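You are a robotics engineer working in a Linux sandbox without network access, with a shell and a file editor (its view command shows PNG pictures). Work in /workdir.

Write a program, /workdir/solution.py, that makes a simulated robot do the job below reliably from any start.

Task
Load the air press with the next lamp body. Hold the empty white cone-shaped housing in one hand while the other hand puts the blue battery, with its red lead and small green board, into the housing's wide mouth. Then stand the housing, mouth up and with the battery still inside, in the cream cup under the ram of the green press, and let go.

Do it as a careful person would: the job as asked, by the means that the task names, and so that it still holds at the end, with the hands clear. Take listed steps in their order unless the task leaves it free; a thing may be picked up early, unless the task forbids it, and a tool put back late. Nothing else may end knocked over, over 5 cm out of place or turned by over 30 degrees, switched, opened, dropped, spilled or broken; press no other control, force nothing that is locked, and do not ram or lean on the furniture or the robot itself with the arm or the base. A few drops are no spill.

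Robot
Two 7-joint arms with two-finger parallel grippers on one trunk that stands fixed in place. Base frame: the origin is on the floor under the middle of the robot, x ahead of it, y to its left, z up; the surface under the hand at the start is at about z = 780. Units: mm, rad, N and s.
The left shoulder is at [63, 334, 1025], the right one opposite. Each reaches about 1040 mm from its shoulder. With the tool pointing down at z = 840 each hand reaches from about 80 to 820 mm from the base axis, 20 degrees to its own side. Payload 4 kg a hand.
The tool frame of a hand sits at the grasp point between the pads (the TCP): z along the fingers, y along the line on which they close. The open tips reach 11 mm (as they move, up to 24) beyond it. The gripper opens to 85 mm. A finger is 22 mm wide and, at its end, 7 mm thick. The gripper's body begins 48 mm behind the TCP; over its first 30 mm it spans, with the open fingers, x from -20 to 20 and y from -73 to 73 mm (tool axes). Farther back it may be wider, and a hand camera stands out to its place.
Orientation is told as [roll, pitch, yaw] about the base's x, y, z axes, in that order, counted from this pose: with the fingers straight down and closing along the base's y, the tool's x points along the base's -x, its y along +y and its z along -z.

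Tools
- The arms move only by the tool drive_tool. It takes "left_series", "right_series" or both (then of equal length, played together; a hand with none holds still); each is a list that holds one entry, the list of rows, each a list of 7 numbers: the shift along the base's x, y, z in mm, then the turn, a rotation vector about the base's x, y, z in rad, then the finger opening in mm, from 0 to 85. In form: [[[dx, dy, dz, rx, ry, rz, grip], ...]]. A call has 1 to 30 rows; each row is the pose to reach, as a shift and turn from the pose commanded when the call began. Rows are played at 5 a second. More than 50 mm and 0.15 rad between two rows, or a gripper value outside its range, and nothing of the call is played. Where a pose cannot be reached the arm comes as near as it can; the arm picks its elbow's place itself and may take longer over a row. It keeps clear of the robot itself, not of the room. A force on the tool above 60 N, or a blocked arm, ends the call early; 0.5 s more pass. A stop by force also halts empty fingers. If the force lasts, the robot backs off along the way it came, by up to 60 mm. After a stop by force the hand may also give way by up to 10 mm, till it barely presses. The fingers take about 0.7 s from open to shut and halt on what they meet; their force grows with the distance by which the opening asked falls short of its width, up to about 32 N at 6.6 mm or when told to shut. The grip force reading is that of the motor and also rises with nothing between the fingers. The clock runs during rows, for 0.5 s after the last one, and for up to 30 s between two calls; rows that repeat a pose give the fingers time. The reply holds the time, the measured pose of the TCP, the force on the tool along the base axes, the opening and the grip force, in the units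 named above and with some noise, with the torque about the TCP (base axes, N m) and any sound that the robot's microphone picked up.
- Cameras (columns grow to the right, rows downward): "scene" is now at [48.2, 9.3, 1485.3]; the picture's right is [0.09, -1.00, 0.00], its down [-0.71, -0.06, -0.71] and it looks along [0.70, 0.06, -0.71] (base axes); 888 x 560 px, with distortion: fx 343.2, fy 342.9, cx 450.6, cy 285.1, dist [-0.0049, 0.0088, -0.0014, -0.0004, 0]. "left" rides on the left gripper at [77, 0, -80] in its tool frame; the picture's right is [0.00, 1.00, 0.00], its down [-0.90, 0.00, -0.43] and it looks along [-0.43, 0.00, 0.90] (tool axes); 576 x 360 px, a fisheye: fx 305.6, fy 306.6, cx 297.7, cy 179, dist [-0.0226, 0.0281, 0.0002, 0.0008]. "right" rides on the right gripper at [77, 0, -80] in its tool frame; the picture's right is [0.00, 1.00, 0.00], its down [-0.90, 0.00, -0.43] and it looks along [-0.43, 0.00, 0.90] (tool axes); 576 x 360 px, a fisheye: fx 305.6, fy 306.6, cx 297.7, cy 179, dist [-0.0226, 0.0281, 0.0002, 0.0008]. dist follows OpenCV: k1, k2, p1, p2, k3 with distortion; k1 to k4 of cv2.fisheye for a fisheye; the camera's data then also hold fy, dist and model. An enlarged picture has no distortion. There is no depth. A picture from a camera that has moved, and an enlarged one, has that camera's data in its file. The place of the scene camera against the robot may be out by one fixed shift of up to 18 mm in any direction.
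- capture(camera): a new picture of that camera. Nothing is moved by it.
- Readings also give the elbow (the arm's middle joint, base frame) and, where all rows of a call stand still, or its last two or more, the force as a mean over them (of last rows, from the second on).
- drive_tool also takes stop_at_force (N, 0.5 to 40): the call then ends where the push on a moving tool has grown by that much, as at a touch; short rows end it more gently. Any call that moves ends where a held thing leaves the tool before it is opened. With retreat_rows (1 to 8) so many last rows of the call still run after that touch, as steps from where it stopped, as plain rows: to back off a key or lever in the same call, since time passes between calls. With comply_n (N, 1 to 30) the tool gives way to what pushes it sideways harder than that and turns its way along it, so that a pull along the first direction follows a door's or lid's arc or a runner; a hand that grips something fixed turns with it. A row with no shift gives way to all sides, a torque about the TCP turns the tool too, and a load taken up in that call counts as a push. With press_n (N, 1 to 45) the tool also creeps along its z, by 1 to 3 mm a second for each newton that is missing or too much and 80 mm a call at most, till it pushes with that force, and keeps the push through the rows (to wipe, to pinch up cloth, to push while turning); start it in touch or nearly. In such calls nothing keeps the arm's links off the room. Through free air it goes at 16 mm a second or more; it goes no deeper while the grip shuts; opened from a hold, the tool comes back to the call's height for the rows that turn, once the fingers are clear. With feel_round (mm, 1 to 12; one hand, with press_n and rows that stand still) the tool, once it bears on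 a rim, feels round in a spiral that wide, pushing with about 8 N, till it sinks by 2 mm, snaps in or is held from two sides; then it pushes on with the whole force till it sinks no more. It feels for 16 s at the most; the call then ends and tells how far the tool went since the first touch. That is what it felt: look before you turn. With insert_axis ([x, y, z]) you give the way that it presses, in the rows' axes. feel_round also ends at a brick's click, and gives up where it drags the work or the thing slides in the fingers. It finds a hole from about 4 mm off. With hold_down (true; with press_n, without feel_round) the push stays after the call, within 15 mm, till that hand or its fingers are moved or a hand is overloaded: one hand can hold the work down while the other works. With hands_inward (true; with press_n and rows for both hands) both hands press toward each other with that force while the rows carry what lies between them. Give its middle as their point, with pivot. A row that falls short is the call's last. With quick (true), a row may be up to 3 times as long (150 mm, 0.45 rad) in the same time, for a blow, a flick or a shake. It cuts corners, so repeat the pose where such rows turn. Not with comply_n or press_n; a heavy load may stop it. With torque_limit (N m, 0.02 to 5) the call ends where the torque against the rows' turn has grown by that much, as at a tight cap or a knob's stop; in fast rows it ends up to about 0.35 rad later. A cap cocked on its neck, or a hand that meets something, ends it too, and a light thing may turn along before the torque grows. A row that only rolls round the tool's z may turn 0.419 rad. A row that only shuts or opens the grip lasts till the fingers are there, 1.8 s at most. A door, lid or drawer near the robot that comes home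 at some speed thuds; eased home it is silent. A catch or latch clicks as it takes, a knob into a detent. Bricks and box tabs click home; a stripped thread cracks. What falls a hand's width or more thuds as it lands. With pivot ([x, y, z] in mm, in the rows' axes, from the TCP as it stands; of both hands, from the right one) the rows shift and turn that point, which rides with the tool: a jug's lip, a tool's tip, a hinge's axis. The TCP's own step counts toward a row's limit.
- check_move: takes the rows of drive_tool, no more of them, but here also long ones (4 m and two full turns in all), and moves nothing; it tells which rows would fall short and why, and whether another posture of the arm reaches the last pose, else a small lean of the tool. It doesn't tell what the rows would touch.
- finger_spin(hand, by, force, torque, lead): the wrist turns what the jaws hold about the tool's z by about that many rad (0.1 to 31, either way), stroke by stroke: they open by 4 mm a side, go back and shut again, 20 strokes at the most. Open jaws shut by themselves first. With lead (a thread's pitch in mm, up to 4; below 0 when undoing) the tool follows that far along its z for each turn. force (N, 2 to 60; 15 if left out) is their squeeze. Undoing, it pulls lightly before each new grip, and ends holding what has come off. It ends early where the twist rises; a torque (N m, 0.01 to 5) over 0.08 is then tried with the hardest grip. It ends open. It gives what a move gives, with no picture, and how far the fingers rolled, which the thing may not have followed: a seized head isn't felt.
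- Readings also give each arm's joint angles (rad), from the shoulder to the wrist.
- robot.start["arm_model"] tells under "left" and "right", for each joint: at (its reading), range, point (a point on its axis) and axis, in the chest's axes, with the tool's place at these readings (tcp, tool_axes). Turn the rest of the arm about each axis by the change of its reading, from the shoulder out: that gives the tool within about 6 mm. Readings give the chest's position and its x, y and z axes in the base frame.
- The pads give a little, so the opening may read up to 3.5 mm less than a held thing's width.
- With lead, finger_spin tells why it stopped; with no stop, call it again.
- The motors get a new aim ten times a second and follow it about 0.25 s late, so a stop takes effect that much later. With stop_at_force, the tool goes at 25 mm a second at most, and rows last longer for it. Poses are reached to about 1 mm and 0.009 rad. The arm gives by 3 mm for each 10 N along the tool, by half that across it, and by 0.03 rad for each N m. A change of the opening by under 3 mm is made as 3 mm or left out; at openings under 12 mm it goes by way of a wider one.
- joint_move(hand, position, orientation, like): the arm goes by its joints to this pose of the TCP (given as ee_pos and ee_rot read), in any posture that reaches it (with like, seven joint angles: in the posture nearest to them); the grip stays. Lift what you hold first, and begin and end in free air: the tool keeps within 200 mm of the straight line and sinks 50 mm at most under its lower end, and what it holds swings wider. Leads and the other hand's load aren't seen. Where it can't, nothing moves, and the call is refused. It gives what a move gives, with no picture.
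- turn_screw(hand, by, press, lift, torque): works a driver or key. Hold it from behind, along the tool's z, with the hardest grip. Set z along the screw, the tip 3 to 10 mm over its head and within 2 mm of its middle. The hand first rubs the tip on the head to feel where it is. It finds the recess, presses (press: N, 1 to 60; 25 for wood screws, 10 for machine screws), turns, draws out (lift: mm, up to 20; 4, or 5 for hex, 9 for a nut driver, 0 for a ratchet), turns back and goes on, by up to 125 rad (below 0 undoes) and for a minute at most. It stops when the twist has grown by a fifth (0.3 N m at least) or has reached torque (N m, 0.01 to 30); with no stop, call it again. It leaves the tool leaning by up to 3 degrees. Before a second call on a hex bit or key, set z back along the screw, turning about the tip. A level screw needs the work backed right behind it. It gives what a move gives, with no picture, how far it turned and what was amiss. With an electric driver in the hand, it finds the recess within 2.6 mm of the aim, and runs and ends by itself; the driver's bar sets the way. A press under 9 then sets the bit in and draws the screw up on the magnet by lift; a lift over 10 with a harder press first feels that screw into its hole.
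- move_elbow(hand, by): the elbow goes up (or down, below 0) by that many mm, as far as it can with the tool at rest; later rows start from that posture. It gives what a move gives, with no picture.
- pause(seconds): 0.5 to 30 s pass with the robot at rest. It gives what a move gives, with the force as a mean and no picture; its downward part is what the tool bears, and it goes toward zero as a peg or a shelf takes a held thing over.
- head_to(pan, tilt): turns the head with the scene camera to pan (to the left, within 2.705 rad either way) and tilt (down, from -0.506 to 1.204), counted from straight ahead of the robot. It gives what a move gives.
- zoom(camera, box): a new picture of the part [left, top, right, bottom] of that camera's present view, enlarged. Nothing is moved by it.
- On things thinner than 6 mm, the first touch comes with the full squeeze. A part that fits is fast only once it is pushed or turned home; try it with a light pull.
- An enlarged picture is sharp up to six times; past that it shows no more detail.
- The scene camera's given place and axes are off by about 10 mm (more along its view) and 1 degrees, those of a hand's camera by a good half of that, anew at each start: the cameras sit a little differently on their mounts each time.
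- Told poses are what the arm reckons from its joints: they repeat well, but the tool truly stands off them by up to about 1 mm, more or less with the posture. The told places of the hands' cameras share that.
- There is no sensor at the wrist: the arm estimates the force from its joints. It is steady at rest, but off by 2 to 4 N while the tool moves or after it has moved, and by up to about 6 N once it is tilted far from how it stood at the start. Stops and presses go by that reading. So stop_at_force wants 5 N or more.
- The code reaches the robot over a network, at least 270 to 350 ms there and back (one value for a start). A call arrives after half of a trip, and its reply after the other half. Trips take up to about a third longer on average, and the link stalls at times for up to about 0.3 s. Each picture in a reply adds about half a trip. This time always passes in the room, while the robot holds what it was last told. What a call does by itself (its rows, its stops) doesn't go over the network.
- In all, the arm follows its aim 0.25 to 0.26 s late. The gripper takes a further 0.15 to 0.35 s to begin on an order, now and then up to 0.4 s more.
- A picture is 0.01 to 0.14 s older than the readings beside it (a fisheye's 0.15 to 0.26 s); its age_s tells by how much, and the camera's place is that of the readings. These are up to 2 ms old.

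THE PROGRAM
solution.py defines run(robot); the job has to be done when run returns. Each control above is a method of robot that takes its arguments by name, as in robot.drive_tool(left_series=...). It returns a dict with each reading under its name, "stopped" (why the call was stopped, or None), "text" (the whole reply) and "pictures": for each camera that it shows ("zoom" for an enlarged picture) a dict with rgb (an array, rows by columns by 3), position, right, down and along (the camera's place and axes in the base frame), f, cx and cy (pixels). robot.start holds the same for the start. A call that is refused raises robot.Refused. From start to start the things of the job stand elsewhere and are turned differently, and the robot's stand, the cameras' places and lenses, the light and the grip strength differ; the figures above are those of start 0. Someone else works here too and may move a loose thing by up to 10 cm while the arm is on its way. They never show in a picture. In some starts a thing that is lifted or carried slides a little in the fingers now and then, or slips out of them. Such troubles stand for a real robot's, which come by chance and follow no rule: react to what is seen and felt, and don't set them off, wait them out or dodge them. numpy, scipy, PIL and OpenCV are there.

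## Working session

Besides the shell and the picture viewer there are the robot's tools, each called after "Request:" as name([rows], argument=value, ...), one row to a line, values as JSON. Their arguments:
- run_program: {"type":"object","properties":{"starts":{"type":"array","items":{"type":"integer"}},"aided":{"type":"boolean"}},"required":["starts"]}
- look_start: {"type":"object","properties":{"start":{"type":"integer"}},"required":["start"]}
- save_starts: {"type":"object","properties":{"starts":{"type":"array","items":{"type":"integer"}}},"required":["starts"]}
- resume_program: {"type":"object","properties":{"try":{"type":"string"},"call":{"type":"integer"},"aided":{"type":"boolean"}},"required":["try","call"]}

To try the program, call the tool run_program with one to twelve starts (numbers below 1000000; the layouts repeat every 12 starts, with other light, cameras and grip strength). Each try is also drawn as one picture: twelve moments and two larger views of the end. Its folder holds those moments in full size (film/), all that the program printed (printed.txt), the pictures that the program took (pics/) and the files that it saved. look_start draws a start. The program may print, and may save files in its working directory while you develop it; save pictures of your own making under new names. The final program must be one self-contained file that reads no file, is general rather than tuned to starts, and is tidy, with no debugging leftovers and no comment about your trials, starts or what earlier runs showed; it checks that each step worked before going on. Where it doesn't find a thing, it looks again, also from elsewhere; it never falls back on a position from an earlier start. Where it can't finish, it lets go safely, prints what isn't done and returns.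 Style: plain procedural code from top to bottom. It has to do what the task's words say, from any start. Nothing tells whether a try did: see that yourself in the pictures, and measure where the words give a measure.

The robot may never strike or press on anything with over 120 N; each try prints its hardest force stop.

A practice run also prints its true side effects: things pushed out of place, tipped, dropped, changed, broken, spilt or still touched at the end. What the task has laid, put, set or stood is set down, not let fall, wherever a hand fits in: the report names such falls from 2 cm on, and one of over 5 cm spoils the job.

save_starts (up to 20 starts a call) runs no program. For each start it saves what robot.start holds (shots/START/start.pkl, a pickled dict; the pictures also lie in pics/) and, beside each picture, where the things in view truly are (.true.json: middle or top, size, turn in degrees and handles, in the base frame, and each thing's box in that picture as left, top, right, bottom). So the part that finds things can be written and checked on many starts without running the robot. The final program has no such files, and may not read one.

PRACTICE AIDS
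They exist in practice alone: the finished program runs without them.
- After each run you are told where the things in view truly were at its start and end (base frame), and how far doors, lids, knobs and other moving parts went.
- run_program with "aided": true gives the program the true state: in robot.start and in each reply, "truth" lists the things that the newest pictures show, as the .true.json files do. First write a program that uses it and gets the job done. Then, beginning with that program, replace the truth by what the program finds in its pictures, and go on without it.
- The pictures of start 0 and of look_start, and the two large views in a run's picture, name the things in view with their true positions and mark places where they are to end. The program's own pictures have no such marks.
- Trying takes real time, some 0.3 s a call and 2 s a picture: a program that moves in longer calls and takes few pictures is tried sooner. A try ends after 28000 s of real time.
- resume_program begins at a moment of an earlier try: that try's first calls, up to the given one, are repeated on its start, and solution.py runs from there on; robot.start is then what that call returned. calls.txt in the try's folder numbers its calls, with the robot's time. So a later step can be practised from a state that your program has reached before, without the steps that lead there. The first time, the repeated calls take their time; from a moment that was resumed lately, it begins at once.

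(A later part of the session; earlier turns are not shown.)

```bash
cd /workdir; ls; ls dev; wc -l dev/main.py; cat dev/main.py | sed -n 1,360p
```

```text
dev
pics
runs
shots
solution.py
start0
T1.py
T2.py
base.py
e1.py
e2.py
e3.py
e4.py
ed.py
io_.py
kin.py
logw.py
main.py
main_v1.py
main_v2.py
mkset.py
mont.py
o.png
plan.py
slide.py
summ.py
t1.py
t10.py
t11.py
t12.py
t13.py
t14.py
t2.py
t3.py
t4.py
t5.py
t6.py
t7.py
t8.py
t9.py
vis.py
885 dev/main.py
"""Put the battery into the lamp housing and stand the housing in the cup of the air press.

The right hand holds the housing from the side, the left hand takes the battery from above.
Things are found by laying their outlines over the pictures. Units are mm, rad and N.
A pose is a pair: for a thing its foot and its axis, for a hand its TCP and its axes as columns.
"""
import cv2
import numpy as np
from scipy.optimize import least_squares
from scipy.spatial.transform import Rotation

UP = np.array([0.0, 0.0, 1.0])
TABLE = 780.0
BENCH = ((250, 1000), (-650, 650))

# The robot.
TOOL_AT_ZERO = np.diag([-1.0, 1.0, -1.0])
SHOULDER = {"left": np.array([63, 334, 1025]), "right": np.array([63, -334, 1025])}
DOWN_POSTURE = {"left": [0.26, 0.8, -0.1, 1.2, 0.0, 1.15], "right": [-0.26, 0.8, 0.1, 1.2, 0.0, 1.15]}
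SIDE_POSTURE = [-0.25, 1.1, -0.3, 2.1, 0.9, -1.2, 0.4]
WRIST = 310            # from the TCP back to the middle of the wrist
SPAN = (285, 712)      # from the shoulder to the wrist
LEAST_X = {"left": 200, "right": 312}    # of the wrist
OPEN = 85

# Where and how the hands work.
TRAVEL_HEIGHT = TABLE + 200
MEETING = np.array([450.0, 0.0, TABLE + 30])    # the housing's foot while it takes the battery
MEETING_HEADING = 1.45
ASIDE = np.array([450.0, -300.0, TABLE + 100])  # the same, out of the left hand's way
TURNING = np.array([620.0, 0.0, TRAVEL_HEIGHT])  # where the right hand turns a lying housing upright
TURNING_HEADING = 0.55
PRESS_HEADING = 0.35
DIP = 0.17             # of the right hand's fingers below level
DIP_RANGE = (0.04, 0.3)    # beyond it the wrist nears the bench or the camera the ram
LEAN = 0.35            # of the left hand from upright

# The things. Profiles are radius and height; lying is the slope of the axis and the foot's height.
HOUSING = {
    "name": "housing", "hand": "right", "shade": "white", "height": 72.0, "patch": 72, "lying": (0.30, 11.8),
    "profile": np.array([(12.4, 0), (12.4, 9), (16.2, 14), (17.4, 24), (18.8, 30), (20.2, 36), (22.1, 42),
                         (24.3, 48), (27.0, 54), (29.9, 60), (32.6, 66), (33.6, 69), (33.5, 72)]),
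    "support": 0.6, "lookout": (55, 0, -100), "ready": OPEN, "shut": 57, "held": (59, 70),
}
BATTERY = {
    "name": "battery", "hand": "left", "shade": "blue", "height": 65.0, "patch": 20, "lying": (0.0, 9.3),
    "profile": np.array([(9.3, 0.2), (9.3, 64.8)]),
    "support": 0.45, "lookout": (0, 0, -120), "ready": 48, "shut": 0, "held": (12, 34),
}
RIM, RIM_GIVE = 33.4, 0.085    # the thin housing goes oval by that much for each N of the grip
# Points on the battery's red lead and white plug: toward the board, sideways, and up.
LEAD = np.array([(-7, 6, 72), (-2, 7, 73), (2.5, 6.5, 73), (7, 5, 73), (10, 4, 72)])
PLUG = np.array([(11, -2, 74), (11, 2, 74), (13, -2, 74), (13, 2, 74)])
CUP_BORE, CUP_RING, CUP_DEPTH, CUP_HEIGHT = 22.5, 29.5, 33.0, 124.0


class Stuck(Exception):
    """The job cannot be taken further."""


# ---------------------------------------------------------------- geometry

def unit(v):
    return v / (np.linalg.norm(v, axis=-1, keepdims=True) + 1e-12)


def level(heading):
    return np.array([np.cos(heading), np.sin(heading), 0.0])


def across(axis):
    u = unit(np.cross(axis, [0.3, 0.8, 0.52]))
    return u, np.cross(axis, u)


def grid(*ranges):
    """All combinations of steps, from pairs of half width and step."""
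    steps = [np.arange(-half, half + 1e-6, step) for half, step in ranges]
    return np.stack(np.meshgrid(*steps), -1).reshape(-1, len(ranges))


def turned(vector):
    return Rotation.from_rotvec(vector).as_matrix()


def righting(axis):
    """The least turn that stands this axis upright."""
    return turned(unit(np.cross(axis, UP)) * np.arccos(np.clip(axis[2], -1, 1)))


def alike(axes, others):
    return np.trace(axes.T @ others) > 2.8


def side_axes(axis, forward, dip=DIP):
    """Tool axes for a grip across a thing, with the camera toward its top."""
    x, z = np.cos(dip) * axis + np.sin(dip) * forward, np.cos(dip) * forward - np.sin(dip) * axis
    return np.column_stack([x, np.cross(z, x), z])


def end_axes(axis, side, lean=LEAN):
    """Tool axes for a grip over a thing's top, leaning to the side where the camera is."""
    x, z = np.cos(lean) * side - np.sin(lean) * axis, -np.cos(lean) * axis - np.sin(lean) * side
    return np.column_stack([x, np.cross(z, x), z])


# ---------------------------------------------------------------- outlines: points and outward normals

def oval(centre, axis, eye, radius, narrow=None, way=None, count=90):
    """A ring about the axis; it may have the smaller radius narrow along one way."""
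    v = across(axis)[0] if way is None else unit(way - (way @ axis) * axis)
    u, v = radius * np.cross(v, axis), (narrow or radius) * v
    angle = np.arange(count)[:, None] * 2 * np.pi / count
    radial = np.cos(angle) * u + np.sin(angle) * v
    normals = unit(np.cross(centre + radial - eye, np.cos(angle) * v - np.sin(angle) * u))
    return centre + radial, normals * np.sign(np.sum(normals * radial, 1, keepdims=True))


def silhouette(profile, foot, axis, eye):
    """The outer edge of a round body as seen from the eye."""
    h = np.linspace(profile[0, 1], profile[-1, 1], 40)
    r = np.interp(h, profile[:, 1], profile[:, 0])
    slope = np.gradient(r, h)
    eye_height = (eye - foot) @ axis
    toward = eye - foot - eye_height * axis
    cosine = (r + slope * (eye_height - h)) / (np.linalg.norm(toward) + 1e-6)
    ok = np.abs(cosine) < 1
    parts = [oval(foot + h[i] * axis, axis, eye, r[i], count=int(3 * r[i])) for i in (0, -1)]
    for side in (-1, 1):
        radial = (np.outer(cosine[ok], unit(toward))
                  + np.outer(side * np.sqrt(1 - cosine[ok] ** 2), np.cross(axis, unit(toward))))
        parts.append((foot + np.outer(h[ok], axis) + r[ok, None] * radial, unit(radial - np.outer(slope[ok], axis))))
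    points, normals = (np.vstack(part) for part in zip(*parts))
    rays = points[:, None] - foot + np.arange(-80, 80, 1.0)[:, None] * unit(points - eye)[:, None]
    along = rays @ axis
    off = np.linalg.norm(rays - along[..., None] * axis, axis=-1)
    clear = (off > np.interp(along, profile[:, 1], profile[:, 0], 0, 0) - 0.25).all(1)
    return points[clear], normals[clear]


def outline_of(thing):
    return lambda foot, axis, eye: silhouette(thing["profile"], foot, axis, eye)


def cup_outline(mouth, axis, eye):
    """Both edges of the bright ring on top of the cup."""
    inner, outer = oval(mouth, axis, eye, CUP_BORE), oval(mouth, axis, eye, CUP_RING, count=30)
    return np.vstack([inner[0], outer[0]]), np.vstack([-inner[1], outer[1]])


def pad_outline(tcp, axes, eye):
    """The edges of the open fingers that a hand's camera sees."""
    lines = [((10.7, 43.6, -25), (10.7, 43.6, 8), 12), ((10.7, 50, -25), (10.7, 50, 8), 12),
             ((10.7, 44.6, 9), (10.7, 49, 9), 8), ((10.7, 44.6, -26), (10.7, 49, -26), 5),
             ((7.7, 42.6, 9), (-5.7, 42.6, 9), 8), ((-10.7, 42.6, -21), (-10.7, 42.6, 4), 8)]
    points, tangents = [], []
    for mirror in ([1, 1, 1], [1, -1, 1]):
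        for start, end, count in lines:
            points += list(tcp + (np.linspace(start, end, count) * mirror) @ axes.T)
            tangents += [axes @ (np.subtract(end, start) * mirror)] * count
    return np.array(points), unit(np.cross(tangents, np.array(points) - eye))


# ---------------------------------------------------------------- pictures

def project(pic, points):
    d = np.asarray(points, float) - pic["position"]
    x, y, z = d @ pic["right"], d @ pic["down"], d @ pic["along"]
    k = pic.get("dist")
    if pic.get("model") == "fisheye":
        r = np.hypot(x, y) + 1e-9
        angle = np.arctan2(r, z)
        s = angle * np.polyval([k[3], k[2], k[1], k[0], 1], angle ** 2) / r
        x, y = x * s, y * s
    else:
        x, y = x / np.maximum(z, 1), y / np.maximum(z, 1)
        if k is not None:
            r2 = np.minimum(x * x + y * y, 4)
            s = np.polyval([k[4], k[1], k[0], 1], r2)
            x, y = (x * s + 2 * k[2] * x * y + k[3] * (r2 + 2 * x * x),
                    y * s + 2 * k[3] * x * y + k[2] * (r2 + 2 * y * y))
    return np.stack([pic["f"] * x + pic["cx"], pic.get("fy", pic["f"]) * y + pic["cy"]], -1)


def in_view(pic, uv):
    rows, columns = pic["rgb"].shape[:2]
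    return (uv[..., 0] > 2) & (uv[..., 0] < columns - 3) & (uv[..., 1] > 2) & (uv[..., 1] < rows - 3)


def sample(image, uv):
    flat = uv.reshape(-1, 2)
    padded = np.vstack([flat, np.zeros((-len(flat) % 512, 2))]).astype(np.float32).reshape(-1, 512, 2)
    values = cv2.remap(image, padded, None, cv2.INTER_LINEAR, borderMode=cv2.BORDER_REPLICATE)
    return values.reshape((-1,) + image.shape[2:])[:len(flat)].reshape(uv.shape[:-1] + image.shape[2:])


def shade(pic, kind, blur=0.8):
    """An image of positive values that is high where the picture has this kind of colour."""
    rgb = cv2.GaussianBlur(pic["rgb"].astype(np.float32), (0, 0), blur)
    r, g, b = rgb[..., 0], rgb[..., 1], rgb[..., 2]
    if kind == "white":
        return rgb.min(2) + 25
    if kind == "cream":
        return r + 25
    if kind == "blue":
        return np.clip(2 * (b - np.maximum(r, g)) / (b + 25), -0.1, 0.6) + 0.6
    if kind == "yellow":
        return np.clip((np.minimum(r, 1.4 * g) - 2 * b) / 120, 0, 1) + 0.3
    if kind == "red":
        return np.clip(2 * (r - g) / (r + 25), 0, 1)
    return rgb + 15


def patches(pic, kind, height, size):
    """Places on the bench where the picture holds a patch of this colour and size, strongest first."""
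    x, y = np.meshgrid(*[np.arange(low, high, size / 8) for low, high in BENCH])
    points = np.stack([x, y, np.full_like(x, height)], -1)
    uv = project(pic, points)
    disc = cv2.getStructuringElement(cv2.MORPH_ELLIPSE, (5, 5))
    plan = cv2.morphologyEx(np.log(sample(shade(pic, kind), uv)), cv2.MORPH_OPEN, disc)
    strength = cv2.GaussianBlur(plan, (0, 0), 2) - cv2.GaussianBlur(plan, (0, 0), 6)
    peaks = (strength == cv2.dilate(strength, np.ones((9, 9)))) & (strength > 0.08) & in_view(pic, uv)
    return list(points[peaks][np.argsort(-strength[peaks])])


def pixel_normals(pic, points, normals):
    """Where outline points lie in a picture, their normals there, and the pixels to a mm."""
    uv = project(pic, points)
    tangent = unit(project(pic, points + 0.1 * np.cross(normals, unit(points - pic["position"]))) - uv)
    normal = np.stack([tangent[..., 1], -tangent[..., 0]], -1)
    scale = 10 * np.sum(normal * (project(pic, points + 0.1 * normals) - uv), -1)
    return uv, normal * np.sign(scale)[..., None], np.abs(scale) + 1e-6


def contrast(image, uv, step):
    """The fall in value across an outline, and the mean value there."""
    inner, outer = sample(image, uv - step), sample(image, uv + step)
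    if image.ndim == 2:
        return inner - outer, (inner + outer) / 2
    return np.linalg.norm(inner - outer, axis=-1), (inner + outer).mean(-1) / 2


def scan(view, outline, poses, shifts, slack):
    """Try each pose at each shift; give the score, from 0 to 1, and the pose that suits the edges best."""
    pic, image = view
    best = (-1.0, *poses[0])
    for place, axis in poses:
        points, normals = outline(place, axis, pic["position"])
        _, normal, scale = pixel_normals(pic, points, normals)
        uv = project(pic, points + shifts[:, None])
        fall, value = contrast(image, uv, normal * max(1.2, slack * np.median(scale)))
        score = (np.clip(fall / value / 0.35, -0.3, 1) * in_view(pic, uv)).mean(1)
        if score.max() > best[0]:
            best = (float(score.max()), place + shifts[score.argmax()], axis)
    return best


def edges(view, points, normals, reach):
    """The edge within reach of each outline point that is in view, and whether there is one."""
    pic, image = view
    uv, normal, scale = pixel_normals(pic, points, normals)
    width = max(3.0, reach * np.median(scale))
    steps = np.arange(-width, width + 0.01, 0.25)
    fall, value = contrast(image, uv[:, None] + steps[:, None] * normal[:, None], normal[:, None])
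    fall = fall / value.mean(1, keepdims=True)
    best = (np.minimum(fall, 0.15 + 0.3 * fall) * np.exp(-0.7 * (steps / width) ** 2)).argmax(1)
    good = (fall[np.arange(len(best)), best] > 0.04) & (best > 0) & (best < len(steps) - 1)
    keep = in_view(pic, uv)
    return points[keep], (uv + steps[best, None] * normal)[keep], normal[keep], scale[keep], good[keep]


def fit(views, outline, place, axis, tilt=1e-4, reaches=(3, 2, 1.2, 0.8)):
    """Draw an outline onto the edges near it; give the pose and the share of the outline that they bear out."""
    first_place, first_axis, support = place, axis, 0.0
    for reach in reaches:
        found = [edges(view, *outline(place, axis, view[0]["position"]), reach) for view in views]
        scale, good = (np.concatenate([part[i] for part in found]) for i in (3, 4))
        if good.sum() < 20:
            return place, axis, 0.0
        spin = np.array(across(axis)) / 50

        def misses(x):
            turn = turned(x[3:] @ spin)
            return np.concatenate([
                np.sum((project(view[0], place + x[:3] + (points - place) @ turn.T) - uv) * normal, 1)
                for view, (points, uv, normal, _, _) in zip(views, found)]) / scale

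        def cost(x):
            miss = misses(x)[good] * 4 / reach
            return np.r_[np.sign(miss) * np.sqrt(np.log1p(miss ** 2)), (place + x[:3] - first_place) / 30,
                         (turned(x[3:] @ spin) @ axis - first_axis) / tilt]

        x = least_squares(cost, np.zeros(5), max_nfev=15).x
        support = float(np.mean(good & (np.abs(misses(x)) < np.maximum(0.6, 0.7 / scale))))
        place, axis = place + x[:3], turned(x[3:] @ spin) @ axis
    return place, axis, support


# ---------------------------------------------------------------- moving

def tool(rig, hand):
    turn = Rotation.from_euler("xyz", rig["now"][hand + "_ee_rot"]).as_matrix()
    return np.array(rig["now"][hand + "_ee_pos"], float), turn @ TOOL_AT_ZERO


def way_to(rig, hand, place, axes):
    tcp, now = tool(rig, hand)
    return place - tcp, Rotation.from_matrix(axes @ now.T).as_rotvec()


def arrived(rig, hand, place, axes):
    shift, turn = way_to(rig, hand, place, axes)
    return np.linalg.norm(shift) < 4 and np.linalg.norm(turn) < 0.05


def drive(rig, hand, rows, **options):
    reply = rig["robot"].drive_tool(**{hand + "_series": [rows]}, **options)
    rig["now"].update(reply)
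    return reply["stopped"]


def move(rig, hand, place, axes=None, step=25, **options):
    """Go straight to a pose, by step mm a row at most. Tells whether the hand got there."""
    axes = tool(rig, hand)[1] if axes is None else axes
    for _ in range(3):
        shift, turn = way_to(rig, hand, place, axes)
        count = int(max(1, np.ceil(np.linalg.norm(shift) / step), np.ceil(np.linalg.norm(turn) / 0.1)))
        rows = [[*(np.r_[shift, turn] * (i + 1) / count).tolist(), rig["grip"][hand]] for i in range(min(count, 30))]
        if drive(rig, hand, rows, **options):
            return False
        if count <= 30:
            break
    return arrived(rig, hand, place, axes)


def set_grip(rig, hand, width):
    rig["grip"][hand] = float(width)
    drive(rig, hand, [[0, 0, 0, 0, 0, 0, float(width)]] * 2)


def swing(rig, hand, place, axes):
    """Go by the joints to a pose, in the posture that suits the way the tool points."""
    orientation = Rotation.from_matrix(axes @ TOOL_AT_ZERO).as_euler("xyz").tolist()
    roll = (np.pi - 0.45 - np.arctan2(axes[1, 0], axes[0, 0])) % (2 * np.pi) - np.pi
    like = SIDE_POSTURE if hand == "right" and axes[2, 2] > -0.75 else DOWN_POSTURE[hand] + [float(roll)]
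    try:
        rig["now"].update(rig["robot"].joint_move(hand=hand, position=place.tolist(), orientation=orientation, like=like))
    except rig["robot"].Refused:
        return False
    return True


def travel(rig, hand, place, axes):
    """Go to a pose over the top of what stands on the bench. Tells whether the hand got there."""
    tcp, now = tool(rig, hand)
    shift, turn = way_to(rig, hand, place, axes)
    if np.linalg.norm(shift[:2]) > 60 or np.linalg.norm(turn) > 0.3:
        if tcp[2] < TRAVEL_HEIGHT - 5:
            move(rig, hand, nearest_in_reach(hand, np.r_[tcp[:2], TRAVEL_HEIGHT], now))
        above = nearest_in_reach(hand, np.r_[place[:2], max(place[2], TRAVEL_HEIGHT)], axes)
```

```bash
cd /workdir; sed -n 360,760p dev/main.py
```

```text
        above = nearest_in_reach(hand, np.r_[place[:2], max(place[2], TRAVEL_HEIGHT)], axes)
        if not (np.linalg.norm(turn) > 1.2 and swing(rig, hand, above, axes)
                or move(rig, hand, above, axes, step=35) or swing(rig, hand, above, axes)):
            return False
    return arrived(rig, hand, place, axes) and place[2] >= TRAVEL_HEIGHT or move(rig, hand, place, axes)


def span(hand, place, axes):
    return np.linalg.norm(place - WRIST * axes[:, 2] - SHOULDER[hand])


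def in_reach(hand, place, axes):
    return SPAN[0] < span(hand, place, axes) < SPAN[1] and place[0] - WRIST * axes[0, 2] > LEAST_X[hand]


def nearest_in_reach(hand, place, axes):
    """The place, drawn level toward the shoulder if the arm is too short for it."""
    for _ in range(40):
        if span(hand, place, axes) > SPAN[1] - 15:
            place = place + 5 * unit((SHOULDER[hand] - place) * [1, 1, 0])
    return place


def stand_by(rig, hand, number=0):
    """Take a hand to one of the places where it is out of the way and overlooks the bench."""
    if hand == "right":
        place, heading, dip = [((465, -300, 220), 1.0, 0.5), ((450, -120, 260), 1.2, 0.7)][number]
        axes = side_axes(UP, level(heading), dip)
    else:
        place, axes = [(450, 300, 280), (520, 120, 300)][number], end_axes(UP, level(MEETING_HEADING))
    travel(rig, hand, np.add(place, TABLE * UP), axes)


def holds(rig, thing):
    hand = thing["hand"]
    return rig["grip"][hand] == thing["shut"] and thing["held"][0] < rig["now"][hand + "_width"] < thing["held"][1]


# ---------------------------------------------------------------- looking

def measure_mount(rig, hand, pic):
    """Note how far a hand's camera sits off its told place, from where it sees its own open fingers."""
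    tcp, axes = tool(rig, hand)
    view = (pic, shade(pic, "any"))

    def outline(place, _, eye):
        return pad_outline(place, axes, eye)

    shifts = grid((15, 1.5), (15, 1.5), (18, 2)) @ np.array([pic["right"], pic["down"], pic["along"]])
    _, place, _ = scan(view, outline, [(tcp, UP)], shifts, 0.7)
    place, _, support = fit([view], outline, place, UP, reaches=(1.5, 1, 1))
    if support > 0.65:
        rig["mount"][hand].append((tcp - place) @ axes)


def corrected(rig, camera, pic):
    pic = dict(pic, **{key: np.array(pic[key], float) for key in ("position", "right", "down", "along")})
    if rig["mount"].get(camera):
        pic["position"] += tool(rig, camera)[1] @ np.median(rig["mount"][camera], 0)
    return pic


def picture(rig, camera):
    pic = rig["robot"].capture(camera=camera)["pictures"][camera]
    if camera != "scene" and rig["now"][camera + "_width"] > OPEN - 1:
        measure_mount(rig, camera, pic)
    return corrected(rig, camera, pic)


def close_up(rig, camera, pic, centre, radius):
    """An enlarged picture of what lies within a radius of a point."""
    rows, columns = pic["rgb"].shape[:2]
    half = np.clip(pic["f"] * radius / np.linalg.norm(centre - pic["position"]), 20, rows / 2 - 1)
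    u, v = np.clip(project(pic, centre), half, [columns - half, rows - half])
    box = [int(u - half), int(v - half), int(u + half), int(v + half)]
    return corrected(rig, camera, rig["robot"].zoom(camera=camera, box=box)["pictures"]["zoom"])


def at_height(pic, place, height):
    """The point at this height that the camera sees in line with a place."""
    eye = pic["position"]
    return eye + (place - eye) * (height - eye[2]) / (place[2] - eye[2])


def resting_poses(thing, middle, count):
    """The thing about this middle: standing, then lying in count directions."""
    slope, height = thing["lying"]
    poses = [(np.r_[middle[:2], TABLE], UP)]
    for heading in np.arange(count) * 2 * np.pi / count:
        axis = np.cos(slope) * level(heading) + np.sin(slope) * UP
        poses.append((np.r_[middle[:2] - axis[:2] * thing["height"] / 2, TABLE + height], axis))
    return poses


def match(pic, thing, middle):
    """The thing's pose on the bench near this middle, if the picture bears one out."""
    view, outline = (pic, shade(pic, thing["shade"])), outline_of(thing)
    standing, *lying = resting_poses(thing, middle, 24)
    best = None
    for poses, tilt, bonus in (([standing], 1e-4, 0.2), (lying, 0.1, 0.0)):
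        _, foot, axis = scan(view, outline, poses, grid((30, 3), (30, 3), (0, 1)), 2.5)
        place, axis, support = fit([view], outline, foot, axis, tilt, (5, 3, 2, 1.2))
        right_size = abs(place[2] - foot[2]) < 5 + 0.06 * np.linalg.norm(place - pic["position"])
        if support > thing["support"] and right_size and (best is None or support + bonus > best[0]):
            axis = unit(axis * [1, 1, 0]) * np.hypot(*poses[0][1][:2]) + poses[0][1][2] * UP
            best = (support + bonus, at_height(pic, place, foot[2]), axis)
    return best and best[1:]


def board_side(pic, foot):
    """The way that a standing battery's board faces."""
    red, white = shade(pic, "red", 3), np.log(shade(pic, "white", 3))
    frames = [np.array([level(angle), level(angle + np.pi / 2), UP]) for angle in np.arange(0, 2 * np.pi, 0.05)]
    scores = [sample(red, project(pic, foot + LEAD @ frame)).mean()
              + sample(white, project(pic, foot + PLUG @ frame)).mean() for frame in frames]
    return frames[np.argmax(scores)][0]


def lead_end_up(pic, foot, axis, likely):
    """A lying battery's pose, with the axis toward the red lead and the green board; in doubt, the likely way."""
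    middle = foot + axis * BATTERY["height"] / 2
    along, off = np.meshgrid(np.arange(-48, 48.1, 0.5), np.arange(-24, 24.1, 0.5))
    points = middle + along[..., None] * axis + off[..., None] * unit(np.cross(axis, pic["position"] - middle))
    r, g, b = sample(shade(pic, "any", 2), project(pic, points)).transpose(2, 0, 1)
    moment = 400 * (axis @ likely)
    for tint in (np.log(r / g), np.log(g / np.maximum(r, b))):
        marks = cv2.morphologyEx(np.maximum(tint, np.median(tint)), cv2.MORPH_TOPHAT, np.ones((31, 31)))
        moment += np.sum(np.clip(marks - 0.08, 0, 0.3) * along)
    return (foot, axis) if moment > 0 else (2 * middle - foot, -axis)


def sight(rig, camera, thing, before=None):
    """Look for a thing on the bench with one camera, near an earlier sighting if there is one.

    Gives its foot, its axis and the side of a standing battery's board, or None.
    """
    pic = picture(rig, camera)
    view = (pic, shade(pic, thing["shade"]))
    spots = patches(pic, thing["shade"], TABLE + 0.6 * thing["height"], thing["patch"])
    if before:
        near = before[0] + before[1] * thing["height"] / 2
        spots = [near] + [spot for spot in spots if np.linalg.norm((spot - near)[:2]) < 170]
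    shifts = grid((44, 4), (44, 4), (0, 1))
    guesses = [scan(view, outline_of(thing), resting_poses(thing, spot, 12), shifts, 3) for spot in spots[:14]]
    for score, foot, axis in sorted(guesses, key=lambda guess: -guess[0])[:3]:
        if score < 0.35:
            break
        middle = foot + axis * thing["height"] / 2
        zoomed = close_up(rig, camera, pic, middle, 65)
        pose = match(zoomed, thing, at_height(pic, middle, TABLE + thing["height"] / 2))
        if pose and thing is HOUSING:
            return *pose, None
        if pose and pose[1][2] > 0.7:
            return *pose, board_side(zoomed, pose[0])
        if pose:
            return *lead_end_up(zoomed, *pose, before[1] if before else UP), None
    return None


def find(rig, thing):
    """Look for a thing all over the bench, from one place after another."""
    for number, pan in enumerate((-0.1, 0.4, -0.6)):
        if number:
            stand_by(rig, thing["hand"], number % 2)
        rig["robot"].head_to(pan=pan, tilt=0.8)
        seen = sight(rig, "scene", thing) or sight(rig, thing["hand"], thing)
        if seen:
            return seen
    raise Stuck("the %s was not found" % thing["name"])


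def cup_near(rig, camera, pic, place, radius):
    """The middle of the cup's mouth within a radius of a place, or None."""
    zoomed = close_up(rig, camera, pic, place, radius + 35)
    view = (zoomed, shade(zoomed, "cream"))
    shifts = grid((radius, 2.5), (radius, 2.5), (0, 1))
    _, mouth, _ = scan(view, cup_outline, [(place, UP)], shifts, 2)
    mouth, _, support = fit([view], cup_outline, mouth, UP)
    right_size = abs(mouth[2] - place[2]) < 5 + 0.08 * np.linalg.norm(mouth - pic["position"])
    if support < 0.55 or not right_size:
        return None
    return mouth if camera != "scene" else at_height(zoomed, mouth, place[2])


def measure_cup(rig, mouth):
    """Look into the cup with the empty right hand, from afar and then from where it will hold the housing."""
    forward = level(PRESS_HEADING)
    axes = side_axes(UP, forward)
    lookout = mouth - 140 * forward + 80 * UP
    travel(rig, "right", lookout, axes)
    mouth = cup_near(rig, "right", picture(rig, "right"), mouth, 60)
    if mouth is not None:
        move(rig, "right", mouth - 45 * forward + 42 * UP, axes)
        mouth = cup_near(rig, "right", picture(rig, "right"), mouth, 15)
        move(rig, "right", lookout, axes)
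    return mouth


def find_cup(rig):
    """The middle of the cup's mouth. The press is told by the yellow box of its button."""
    for number, pan in enumerate((-0.1, -0.5, -0.3)):
        stand_by(rig, "right", number % 2)
        rig["robot"].head_to(pan=pan, tilt=0.8)
        pic = picture(rig, "scene")
        for box in patches(pic, "yellow", TABLE + CUP_HEIGHT, 30)[:3]:
            mouth = cup_near(rig, "scene", pic, box, 220)
            mouth = None if mouth is None else measure_cup(rig, mouth)
            if mouth is not None:
                return mouth
    raise Stuck("the cup of the press was not found")


def see_rim(rig, expected, axis=UP):
    """The housing's foot and axis, from its rim near an expected point, and whether the battery is in it."""
    axes = tool(rig, "right")[1]
    narrow = RIM - RIM_GIVE * rig["now"]["right_grasp_force"]

    def outline(centre, way, eye):
        return oval(centre, way, eye, RIM, narrow, axes[:, 1])

    pic = close_up(rig, "right", picture(rig, "right"), expected, 52)
    view = (pic, shade(pic, "white"))
    poses = [(expected, turned(tip * axes[:, 1]) @ axis) for tip in (0, -0.12, 0.12, -0.25, 0.25)]
    _, centre, axis = scan(view, outline, poses, grid((12, 1), (5, 1), (14, 1)) @ axes.T, 0.6)
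    centre, axis, support = fit([view], outline, centre, axis, 0.1, (2, 1.5, 1, 0.7))
    if support < 0.7:
        return None
    inside = np.vstack([oval(centre, axis, pic["position"], radius, count=3 * radius)[0] for radius in range(3, 29, 2)])
    colours = np.log(sample(shade(pic, "any", 2.5), project(pic, inside)))
    tints = colours - colours.mean(1, keepdims=True)
    coloured = np.mean(np.linalg.norm(tints - np.median(tints, 0), axis=1) > 0.17)
    return centre - HOUSING["height"] * axis, axis, coloured > 0.035


def carried(rig, thing):
    """Where a held thing is, if it lies in the hand as it was last seen."""
    tcp, axes = tool(rig, thing["hand"])
    foot, axis = rig["in hand"][thing["name"]]
    return tcp + axes @ foot, axes @ axis


def note_in_hand(rig, thing, foot, axis):
    tcp, axes = tool(rig, thing["hand"])
    rig["in hand"][thing["name"]] = ((foot - tcp) @ axes, axis @ axes)


def check_housing(rig):
    """Measure how the housing lies in the right hand, and whether it is loaded. Tells whether the grip will do."""
    for _ in range(2):
        if not holds(rig, HOUSING):
            return False
        foot, axis = carried(rig, HOUSING)
        seen = see_rim(rig, foot + HOUSING["height"] * axis, axis)
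        if seen:
            note_in_hand(rig, HOUSING, *seen[:2])
            rig["loaded"] = seen[2]
            return (upright_at(rig, HOUSING, foot, 0)[1] @ rig["in hand"]["housing"][1])[2] > np.cos(0.09)
    return False


def check_battery(rig):
    """Measure with both hands' cameras how the battery lies in the left hand. Tells whether it is there."""
    if not holds(rig, BATTERY):
        return False
    foot, axis = carried(rig, BATTERY)
    gripped = foot + 58 * axis
    tcp, axes = tool(rig, "left")
    pics = [close_up(rig, camera, picture(rig, camera), foot + 25 * axis, 60) for camera in ("left", "right")]
    views = [(pic, shade(pic, "blue")) for pic in pics]
    tips = [turned(tip * axes[:, 1]) for tip in np.arange(-0.4, 0.41, 0.1)]
    poses = [(tcp + tip @ (foot - tcp), tip @ axis) for tip in tips]
    _, foot, axis = scan(views[0], outline_of(BATTERY), poses, grid((12, 2), (4, 1), (14, 2)) @ axes.T, 1)
    foot, axis, support = fit(views, outline_of(BATTERY), foot, axis, 0.1, (6, 4, 2.5, 1.5, 1))
    if support > 0.35:
        note_in_hand(rig, BATTERY, foot, unit(gripped - foot))
    return support > 0.35


# ---------------------------------------------------------------- the steps

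def grips(thing, foot, axis, board):
    """The ways to grip a thing, best first."""
    standing = axis[2] > 0.7
    if thing is HOUSING:
        forwards = [level(heading) for heading in np.arange(0.5, 1.9, 0.05)]
        return [(foot + 63 * axis, side_axes(axis, forward))
                for forward in (forwards if standing else [unit(axis[2] * axis - UP)])]
    if not standing:
        leaning = [end_axes(axis, UP, lean) for lean in (0.9, 1.1, 1.3, 1.5)]
        return [(foot + 53 * axis + 17 * axes[:, 2] / axes[2, 2], axes) for axes in leaning]
    # The fingers go by the board's edges if they can, else over its face.
    sides = [(turned(turn * UP) @ side, 0) for side in sorted((board, -board), key=lambda side: -side[1])
             for turn in (0, 0.15, -0.15, 0.3, -0.3)]
    sides += [(np.cross(UP, side), 3) for side in (board, -board)]
    return [(foot + 70 * UP + 3 * side + offset * board, end_axes(UP, side, lean))
            for lean in (LEAN, 0.55, 0.75) for side, offset in sides]


def choose_grip(thing, seen, like=None):
    """The best grip within reach, if there is one with tool axes like the given ones."""
    hand, ways, within = thing["hand"], grips(thing, *seen), []
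    for place, axes in ways:
        lookout = nearest_in_reach(hand, place + axes @ thing["lookout"], axes)
        if all(in_reach(hand, stage, axes) for stage in (place, place - 55 * axes[:, 2], lookout)):
            within.append((place, axes))
    return ([way for way in within if like is not None and alike(way[1], like)] or within or ways)[0]


def approach(rig, thing, seen):
    """Bring the open fingers round a thing, looking again at each stage.

    Gives whether they are round it, and the newest sighting.
    """
    hand, axes = thing["hand"], None
    for stage, tolerance in (("lookout", 45), ("close", 12), ("round", 6)):
        place, axes = choose_grip(thing, seen, axes)
        if stage == "lookout":
            there = travel(rig, hand, nearest_in_reach(hand, place + axes @ thing["lookout"], axes), axes)
        elif stage == "close":
            there = move(rig, hand, place - 55 * axes[:, 2], axes)
        else:
            rig["grip"][hand] = float(thing["ready"])
            there = move(rig, hand, place, axes, step=10, stop_at_force=10)
        before, seen = seen, sight(rig, hand, thing, seen)
        if not (there and seen and np.linalg.norm(seen[0] - before[0]) < tolerance and seen[1] @ before[1] > 0.9
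                and alike(choose_grip(thing, seen, axes)[1], axes)):
            if stage != "lookout":
                move(rig, hand, nearest_in_reach(hand, place - 55 * axes[:, 2], axes), axes)
                move(rig, hand, nearest_in_reach(hand, place + axes @ thing["lookout"], axes), axes)
            return False, seen
    return True, seen


def take(rig, thing, seen=None):
    """Pick a thing off the bench and lift it a little."""
    hand = thing["hand"]
    for _ in range(7):
        if rig["grip"][hand] != OPEN:
            set_grip(rig, hand, OPEN)
        round_it, seen = approach(rig, thing, seen or find(rig, thing))
        if not round_it:
            continue
        set_grip(rig, hand, thing["shut"])
        note_in_hand(rig, thing, *seen[:2])
        rig["taken from"][thing["name"]] = np.r_[seen[0][:2], TABLE]
        move(rig, hand, tool(rig, hand)[0] + 30 * UP, step=10)
        if holds(rig, thing):
            return
        set_grip(rig, hand, OPEN)
        stand_by(rig, hand)
        seen = None
    raise Stuck("the %s could not be picked up" % thing["name"])


def put_back(rig, thing):
    """Stand a held thing where it was taken from, and draw the hand away."""
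    hand = thing["hand"]
    place, axes = upright_at(rig, thing, rig["taken from"][thing["name"]], MEETING_HEADING, most_dip=0.9)
    travel(rig, hand, place + 20 * UP, axes)
    move(rig, hand, place - 2 * UP, axes, step=2, stop_at_force=5)
    set_grip(rig, hand, thing["ready"])
    move(rig, hand, nearest_in_reach(hand, tool(rig, hand)[0] - 70 * axes[:, 2], axes), step=15)


def upright_at(rig, thing, foot, heading, most_dip=DIP_RANGE[1]):
    """The hand's pose that has the held thing on this foot, as upright as may be, the jaws square to the heading."""
    held_foot, held_axis = rig["in hand"][thing["name"]]
    axes = (side_axes if thing is HOUSING else end_axes)(UP, level(heading))
    axes = righting(axes @ held_axis) @ axes
    if thing is HOUSING:
        dip = np.arcsin(-axes[2, 2])
        axes = turned((dip - np.clip(dip, DIP_RANGE[0], most_dip)) * axes[:, 1]) @ axes
    return foot - axes @ held_foot, axes


def hold_out(rig, foot):
    """Hold the housing upright over the bench, with the hand to the right of it."""
    if tool(rig, "right")[1][2, 0] < 0.6:
        travel(rig, "right", TURNING, side_axes(UP, level(TURNING_HEADING), 1.4))
        move(rig, "right", TURNING, side_axes(UP, level(TURNING_HEADING)))
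    place, axes = upright_at(rig, HOUSING, foot, MEETING_HEADING)
    if tool(rig, "right")[0][2] < TRAVEL_HEIGHT - 20:
        move(rig, "right", place, axes)
    else:
        travel(rig, "right", place, axes)


def room_below(rig):
    """How far the left hand may sink before the battery nears the housing's floor or a finger its wall."""
    tcp, axes = tool(rig, "left")
    floor = carried(rig, HOUSING)[0]
    half = rig["now"]["left_width"] / 2 + 10
    fingers = tcp + (grid((11, 11), (half, half), (30, 5)) - [0, 0, 7]) @ axes.T - floor
    wall = np.interp(np.linalg.norm(fingers[:, :2], axis=1) + 2.5, *HOUSING["profile"][:-1].T, right=74)
    return min((fingers[:, 2] - wall).min(), carried(rig, BATTERY)[0][2] - floor[2] - 10)


def line_up(rig, over):
    """Bring the held battery upright over the held housing's mouth. Tells whether both are then as they should be."""
    if not (holds(rig, BATTERY) and check_housing(rig)):
        return False
```

```bash
cd /workdir; cat dev/logw.py; echo ------; cat dev/T1.py; echo ------; cat dev/T2.py; echo -----; cat dev/ed.py; echo ----; cat dev/summ.py; echo ----; cat dev/kin.py
```

```text
# ---- dev logging
import pickle, functools, traceback
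LOG = []; TXT = []; TT = {}
def _strip(x):
    y = dict(x); y['pictures'] = {c: {k: v for k, v in p.items() if k != 'rgb'} for c, p in x.get('pictures', {}).items()}
    return y
def _f(x):
    if isinstance(x, dict): return x.get('name', 'pic' if 'rgb' in x else 'rig')
    if isinstance(x, np.ndarray):
        if x.ndim == 2: return 'R(z%s x%s)' % (_f(x[:, 2]), _f(x[:, 0])) if x.shape == (3, 3) else 'arr'
        return '[' + ' '.join(('%.1f' if abs(x).max() > 1.5 else '%.3f') % v for v in x) + ']'
    if isinstance(x, (tuple, list)): return '(' + ', '.join(_f(v) for v in x) + ')'
    if isinstance(x, (float, np.floating)): return '%.2f' % x
    return str(x)
class Proxy:
    def __init__(s, r): s.r = r; s.start = r.start; s.Refused = r.Refused; LOG.append(('start', {}, _strip(r.start)))
    def __getattr__(s, n):
        def f(**kw):
            x = getattr(s.r, n)(**kw); LOG.append((n, kw, _strip(x)))
            for t in x.get('truth', []): TT[t['name']] = t
            if n in ('drive_tool', 'joint_move'):
                h = kw.get('hand') or ('left' if 'left_series' in kw else 'right')
                TXT.append('  #%d %.0fs %s %s %s w%s g%s F%s q%s %s %s | %s' % (len(LOG) - 1, x['clock'], n[:5], h, x[h + '_ee_pos'], x[h + '_width'], x[h + '_grasp_force'], x[h + '_wrist_force'], ' '.join('%.1f' % q for q in x[h + '_joint angles']), 'STOP ' + x['stopped'] if x['stopped'] else '', [l for l in x['text'].split('\n') if 'sound' in l or 'hear' in l or 'short' in l] or '', ' '.join('%s%s t%s' % (k[0], TT[k]['centre'], TT[k].get('tilt')) for k in ('fitted housing', 'battery') if k in TT)))
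            return x
        return f
def _wrap(name):
    g = globals()[name]
    def w(*a, **k):
        r = g(*a, **k)
        if name == 'fit': TXT.append('      fit#%d %s' % (len(LOG) - 1, _f(r)))
        else: TXT.append('%s#%d %s -> %s' % (name, len(LOG) - 1, _f([x for x in a if not (isinstance(x, dict) and 'name' not in x)]), _f(r)))
        return r
    globals()[name] = w
for _n in 'fit sight cup_near see_rim check_battery approach room_below load_battery lower_into_cup stand_in_cup put_back'.split(): _wrap(_n)
_run = run
def run(robot):
    try: _run(Proxy(robot))
    except Exception: TXT.append(traceback.format_exc()); raise
    finally:
        pickle.dump(LOG, open('log.pkl', 'wb')); open('log.txt', 'w').write('\n'.join(TXT) + '\n')
------

# ---- dev: drop the battery again and again
_do_job = do_job
def do_job(rig):
    rng = np.random.default_rng(int(abs(rig["now"]["left_ee_pos"][0]) * 10))
    stand_by(rig, "left"); stand_by(rig, "right")
    take(rig, HOUSING); hold_out(rig, MEETING); check_housing(rig)
    home = None
    for k in range(5):
        TXT.append('ROUND %d' % k)
        seen = find(rig, BATTERY)
        if seen[0][0] < 600 and seen[0][1] < 150: hold_out(rig, ASIDE)
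        take(rig, BATTERY, seen)
        if home is None: home = rig["taken from"]["battery"]
        hold_out(rig, MEETING)
        over = MEETING + 87 * UP
        place, axes = upright_at(rig, BATTERY, over, MEETING_HEADING)
        travel(rig, "left", place + 90 * level(MEETING_HEADING), axes)
        ok = line_up(rig, over)
        TXT.append('RESULT %d line_up %s room %.1f lean %.2f' % (k, ok, room_below(rig), np.arccos(-tool(rig, "left")[1][2, 2])))
        move(rig, "left", place + 100 * level(MEETING_HEADING) + 20 * UP)
        t = rng.uniform(0, 1)
        foot = (1 - t) * home + t * np.array([460, 95, 780]) + rng.uniform(30, 130) * UP
        place, axes = upright_at(rig, BATTERY, foot, MEETING_HEADING)
        move(rig, "left", nearest_in_reach("left", place, axes), axes)
        set_grip(rig, "left", OPEN)
        stand_by(rig, "left")
    put_back(rig, HOUSING)
    _do_job(rig)
------

# ---- dev: drop the housing again and again
_do_job = do_job
def do_job(rig):
    rng = np.random.default_rng(int(abs(rig["now"]["left_ee_pos"][0]) * 10))
    stand_by(rig, "left"); stand_by(rig, "right")
    for k in range(5):
        TXT.append('ROUND %d' % k)
        take(rig, HOUSING); hold_out(rig, MEETING)
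        TXT.append('RESULT %d check %s' % (k, check_housing(rig)))
        t = rng.uniform(0, 0.6)
        foot = (1 - t) * MEETING + t * np.array([600, -330, 920]) + rng.uniform(0, 50) * UP
        move(rig, "right", *upright_at(rig, HOUSING, foot, 1.45 - 0.4 * t))
        move(rig, "right", tool(rig, "right")[0], turned(rng.normal(size=3) * 0.15) @ tool(rig, "right")[1])
        set_grip(rig, "right", OPEN)
        stand_by(rig, "right")
    _do_job(rig)
-----
class Ed:
    def __init__(s,p='/workdir/dev/main.py'): s.p=p; s.s=open(p).read()
    def rep(s,a,b,n=1):
        assert s.s.count(a)==n,(a,s.s.count(a)); s.s=s.s.replace(a,b)
    def func(s,name,new):
        i=s.s.index('def %s('%name); j=s.s.find('\n\n\n',i)
        if j<0: j=len(s.s)-1
        s.s=s.s[:i]+new.strip('\n')+s.s[j:]
    def save(s): open(s.p,'w').write(s.s)
----
import sys,re,glob,numpy as np,pickle
for d in sorted(glob.glob(sys.argv[1]),key=lambda d:int(d.split('start')[1])):
    t=open(d+'/log.txt').read()
    ev=[]
    ev+=['apprF#'+c for c in re.findall(r'approach#(\d+) .*-> \(False',t)]
    ev+=['None:%s#%s'%m for m in re.findall(r'\n(sight|see_rim|cup_near)#(\d+) .*-> None',t)]
    ev+=['%sF#%s'%m for m in re.findall(r'\n(check_battery|load_battery|lower_into_cup|stand_in_cup)#(\d+) .*-> False',t)]
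    ev+=['put#'+c for c in re.findall(r'put_back#(\d+)',t)]
    ev+=['stop#'+c for c in re.findall(r'  #(\d+) .*STOP',t)]
    w=[float(x) for x in re.findall(r'right \[.*?\] w([\d.]+) g(?:[1-9]\d)',t)]
    for e,s in re.findall(r'see_rim#\d+ \(\[(.*?)\].*?-> \(\[(.*?\], \[.*?)\]',t):
        f,a=[np.array(x.split(),float) for x in s.split('], [')]
        dd=f+72*a-np.array(e.split(),float)
        if np.linalg.norm(dd[:2])>4 or a[2]<0.997: ev.append('slide%s t%.0f'%(dd.round(0),np.degrees(np.arcsin(np.hypot(*a[:2])))))
    s=re.findall(r'sight#\d+ \((?:left|right), (\w+).*?-> \(\[(.*?)\]',t)
    last={k:v for k,v in s}
    print(d[5:],'w%.1f-%.1f'%(min(w),max(w)) if w else '',' '.join(ev)[:300],'|',*last.values(), 'room',re.findall(r'room_below.*-> (.*)',t), 'EXC' if 'Traceback' in t else '')
----
import numpy as np, pickle
from scipy.spatial.transform import Rotation as Rot
from scipy.optimize import least_squares
def fk(m, q, chest=np.array([0, 0, 1024.8])):
    R = np.eye(3); t = np.zeros(3); pts = []
    for a, p, q0, qi in zip(m['axis'], m['point'], m['at'], q):
        a = np.array(a); p = np.array(p)
        pts.append(R @ p + t + chest)
        Ri = Rot.from_rotvec(a / np.linalg.norm(a) * (qi - q0)).as_matrix()
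        t = t + R @ (p - Ri @ p); R = R @ Ri
    return R @ np.array(m['tcp']) + t + chest, R @ np.array(m['tool_axes']).T, np.array(pts)
def ik(m, p, R, q0, w=0.5):
    lo, hi = np.array(m['range']).T
    def f(q):
        a, B, _ = fk(m, q)
        return np.r_[a - p, 300 * Rot.from_matrix(B @ R.T).as_rotvec(), w * (q - q0)]
    s = least_squares(f, np.clip(q0, lo + 1e-3, hi - 1e-3), bounds=(lo, hi))
    return s.x, np.linalg.norm(s.fun[:6])
```

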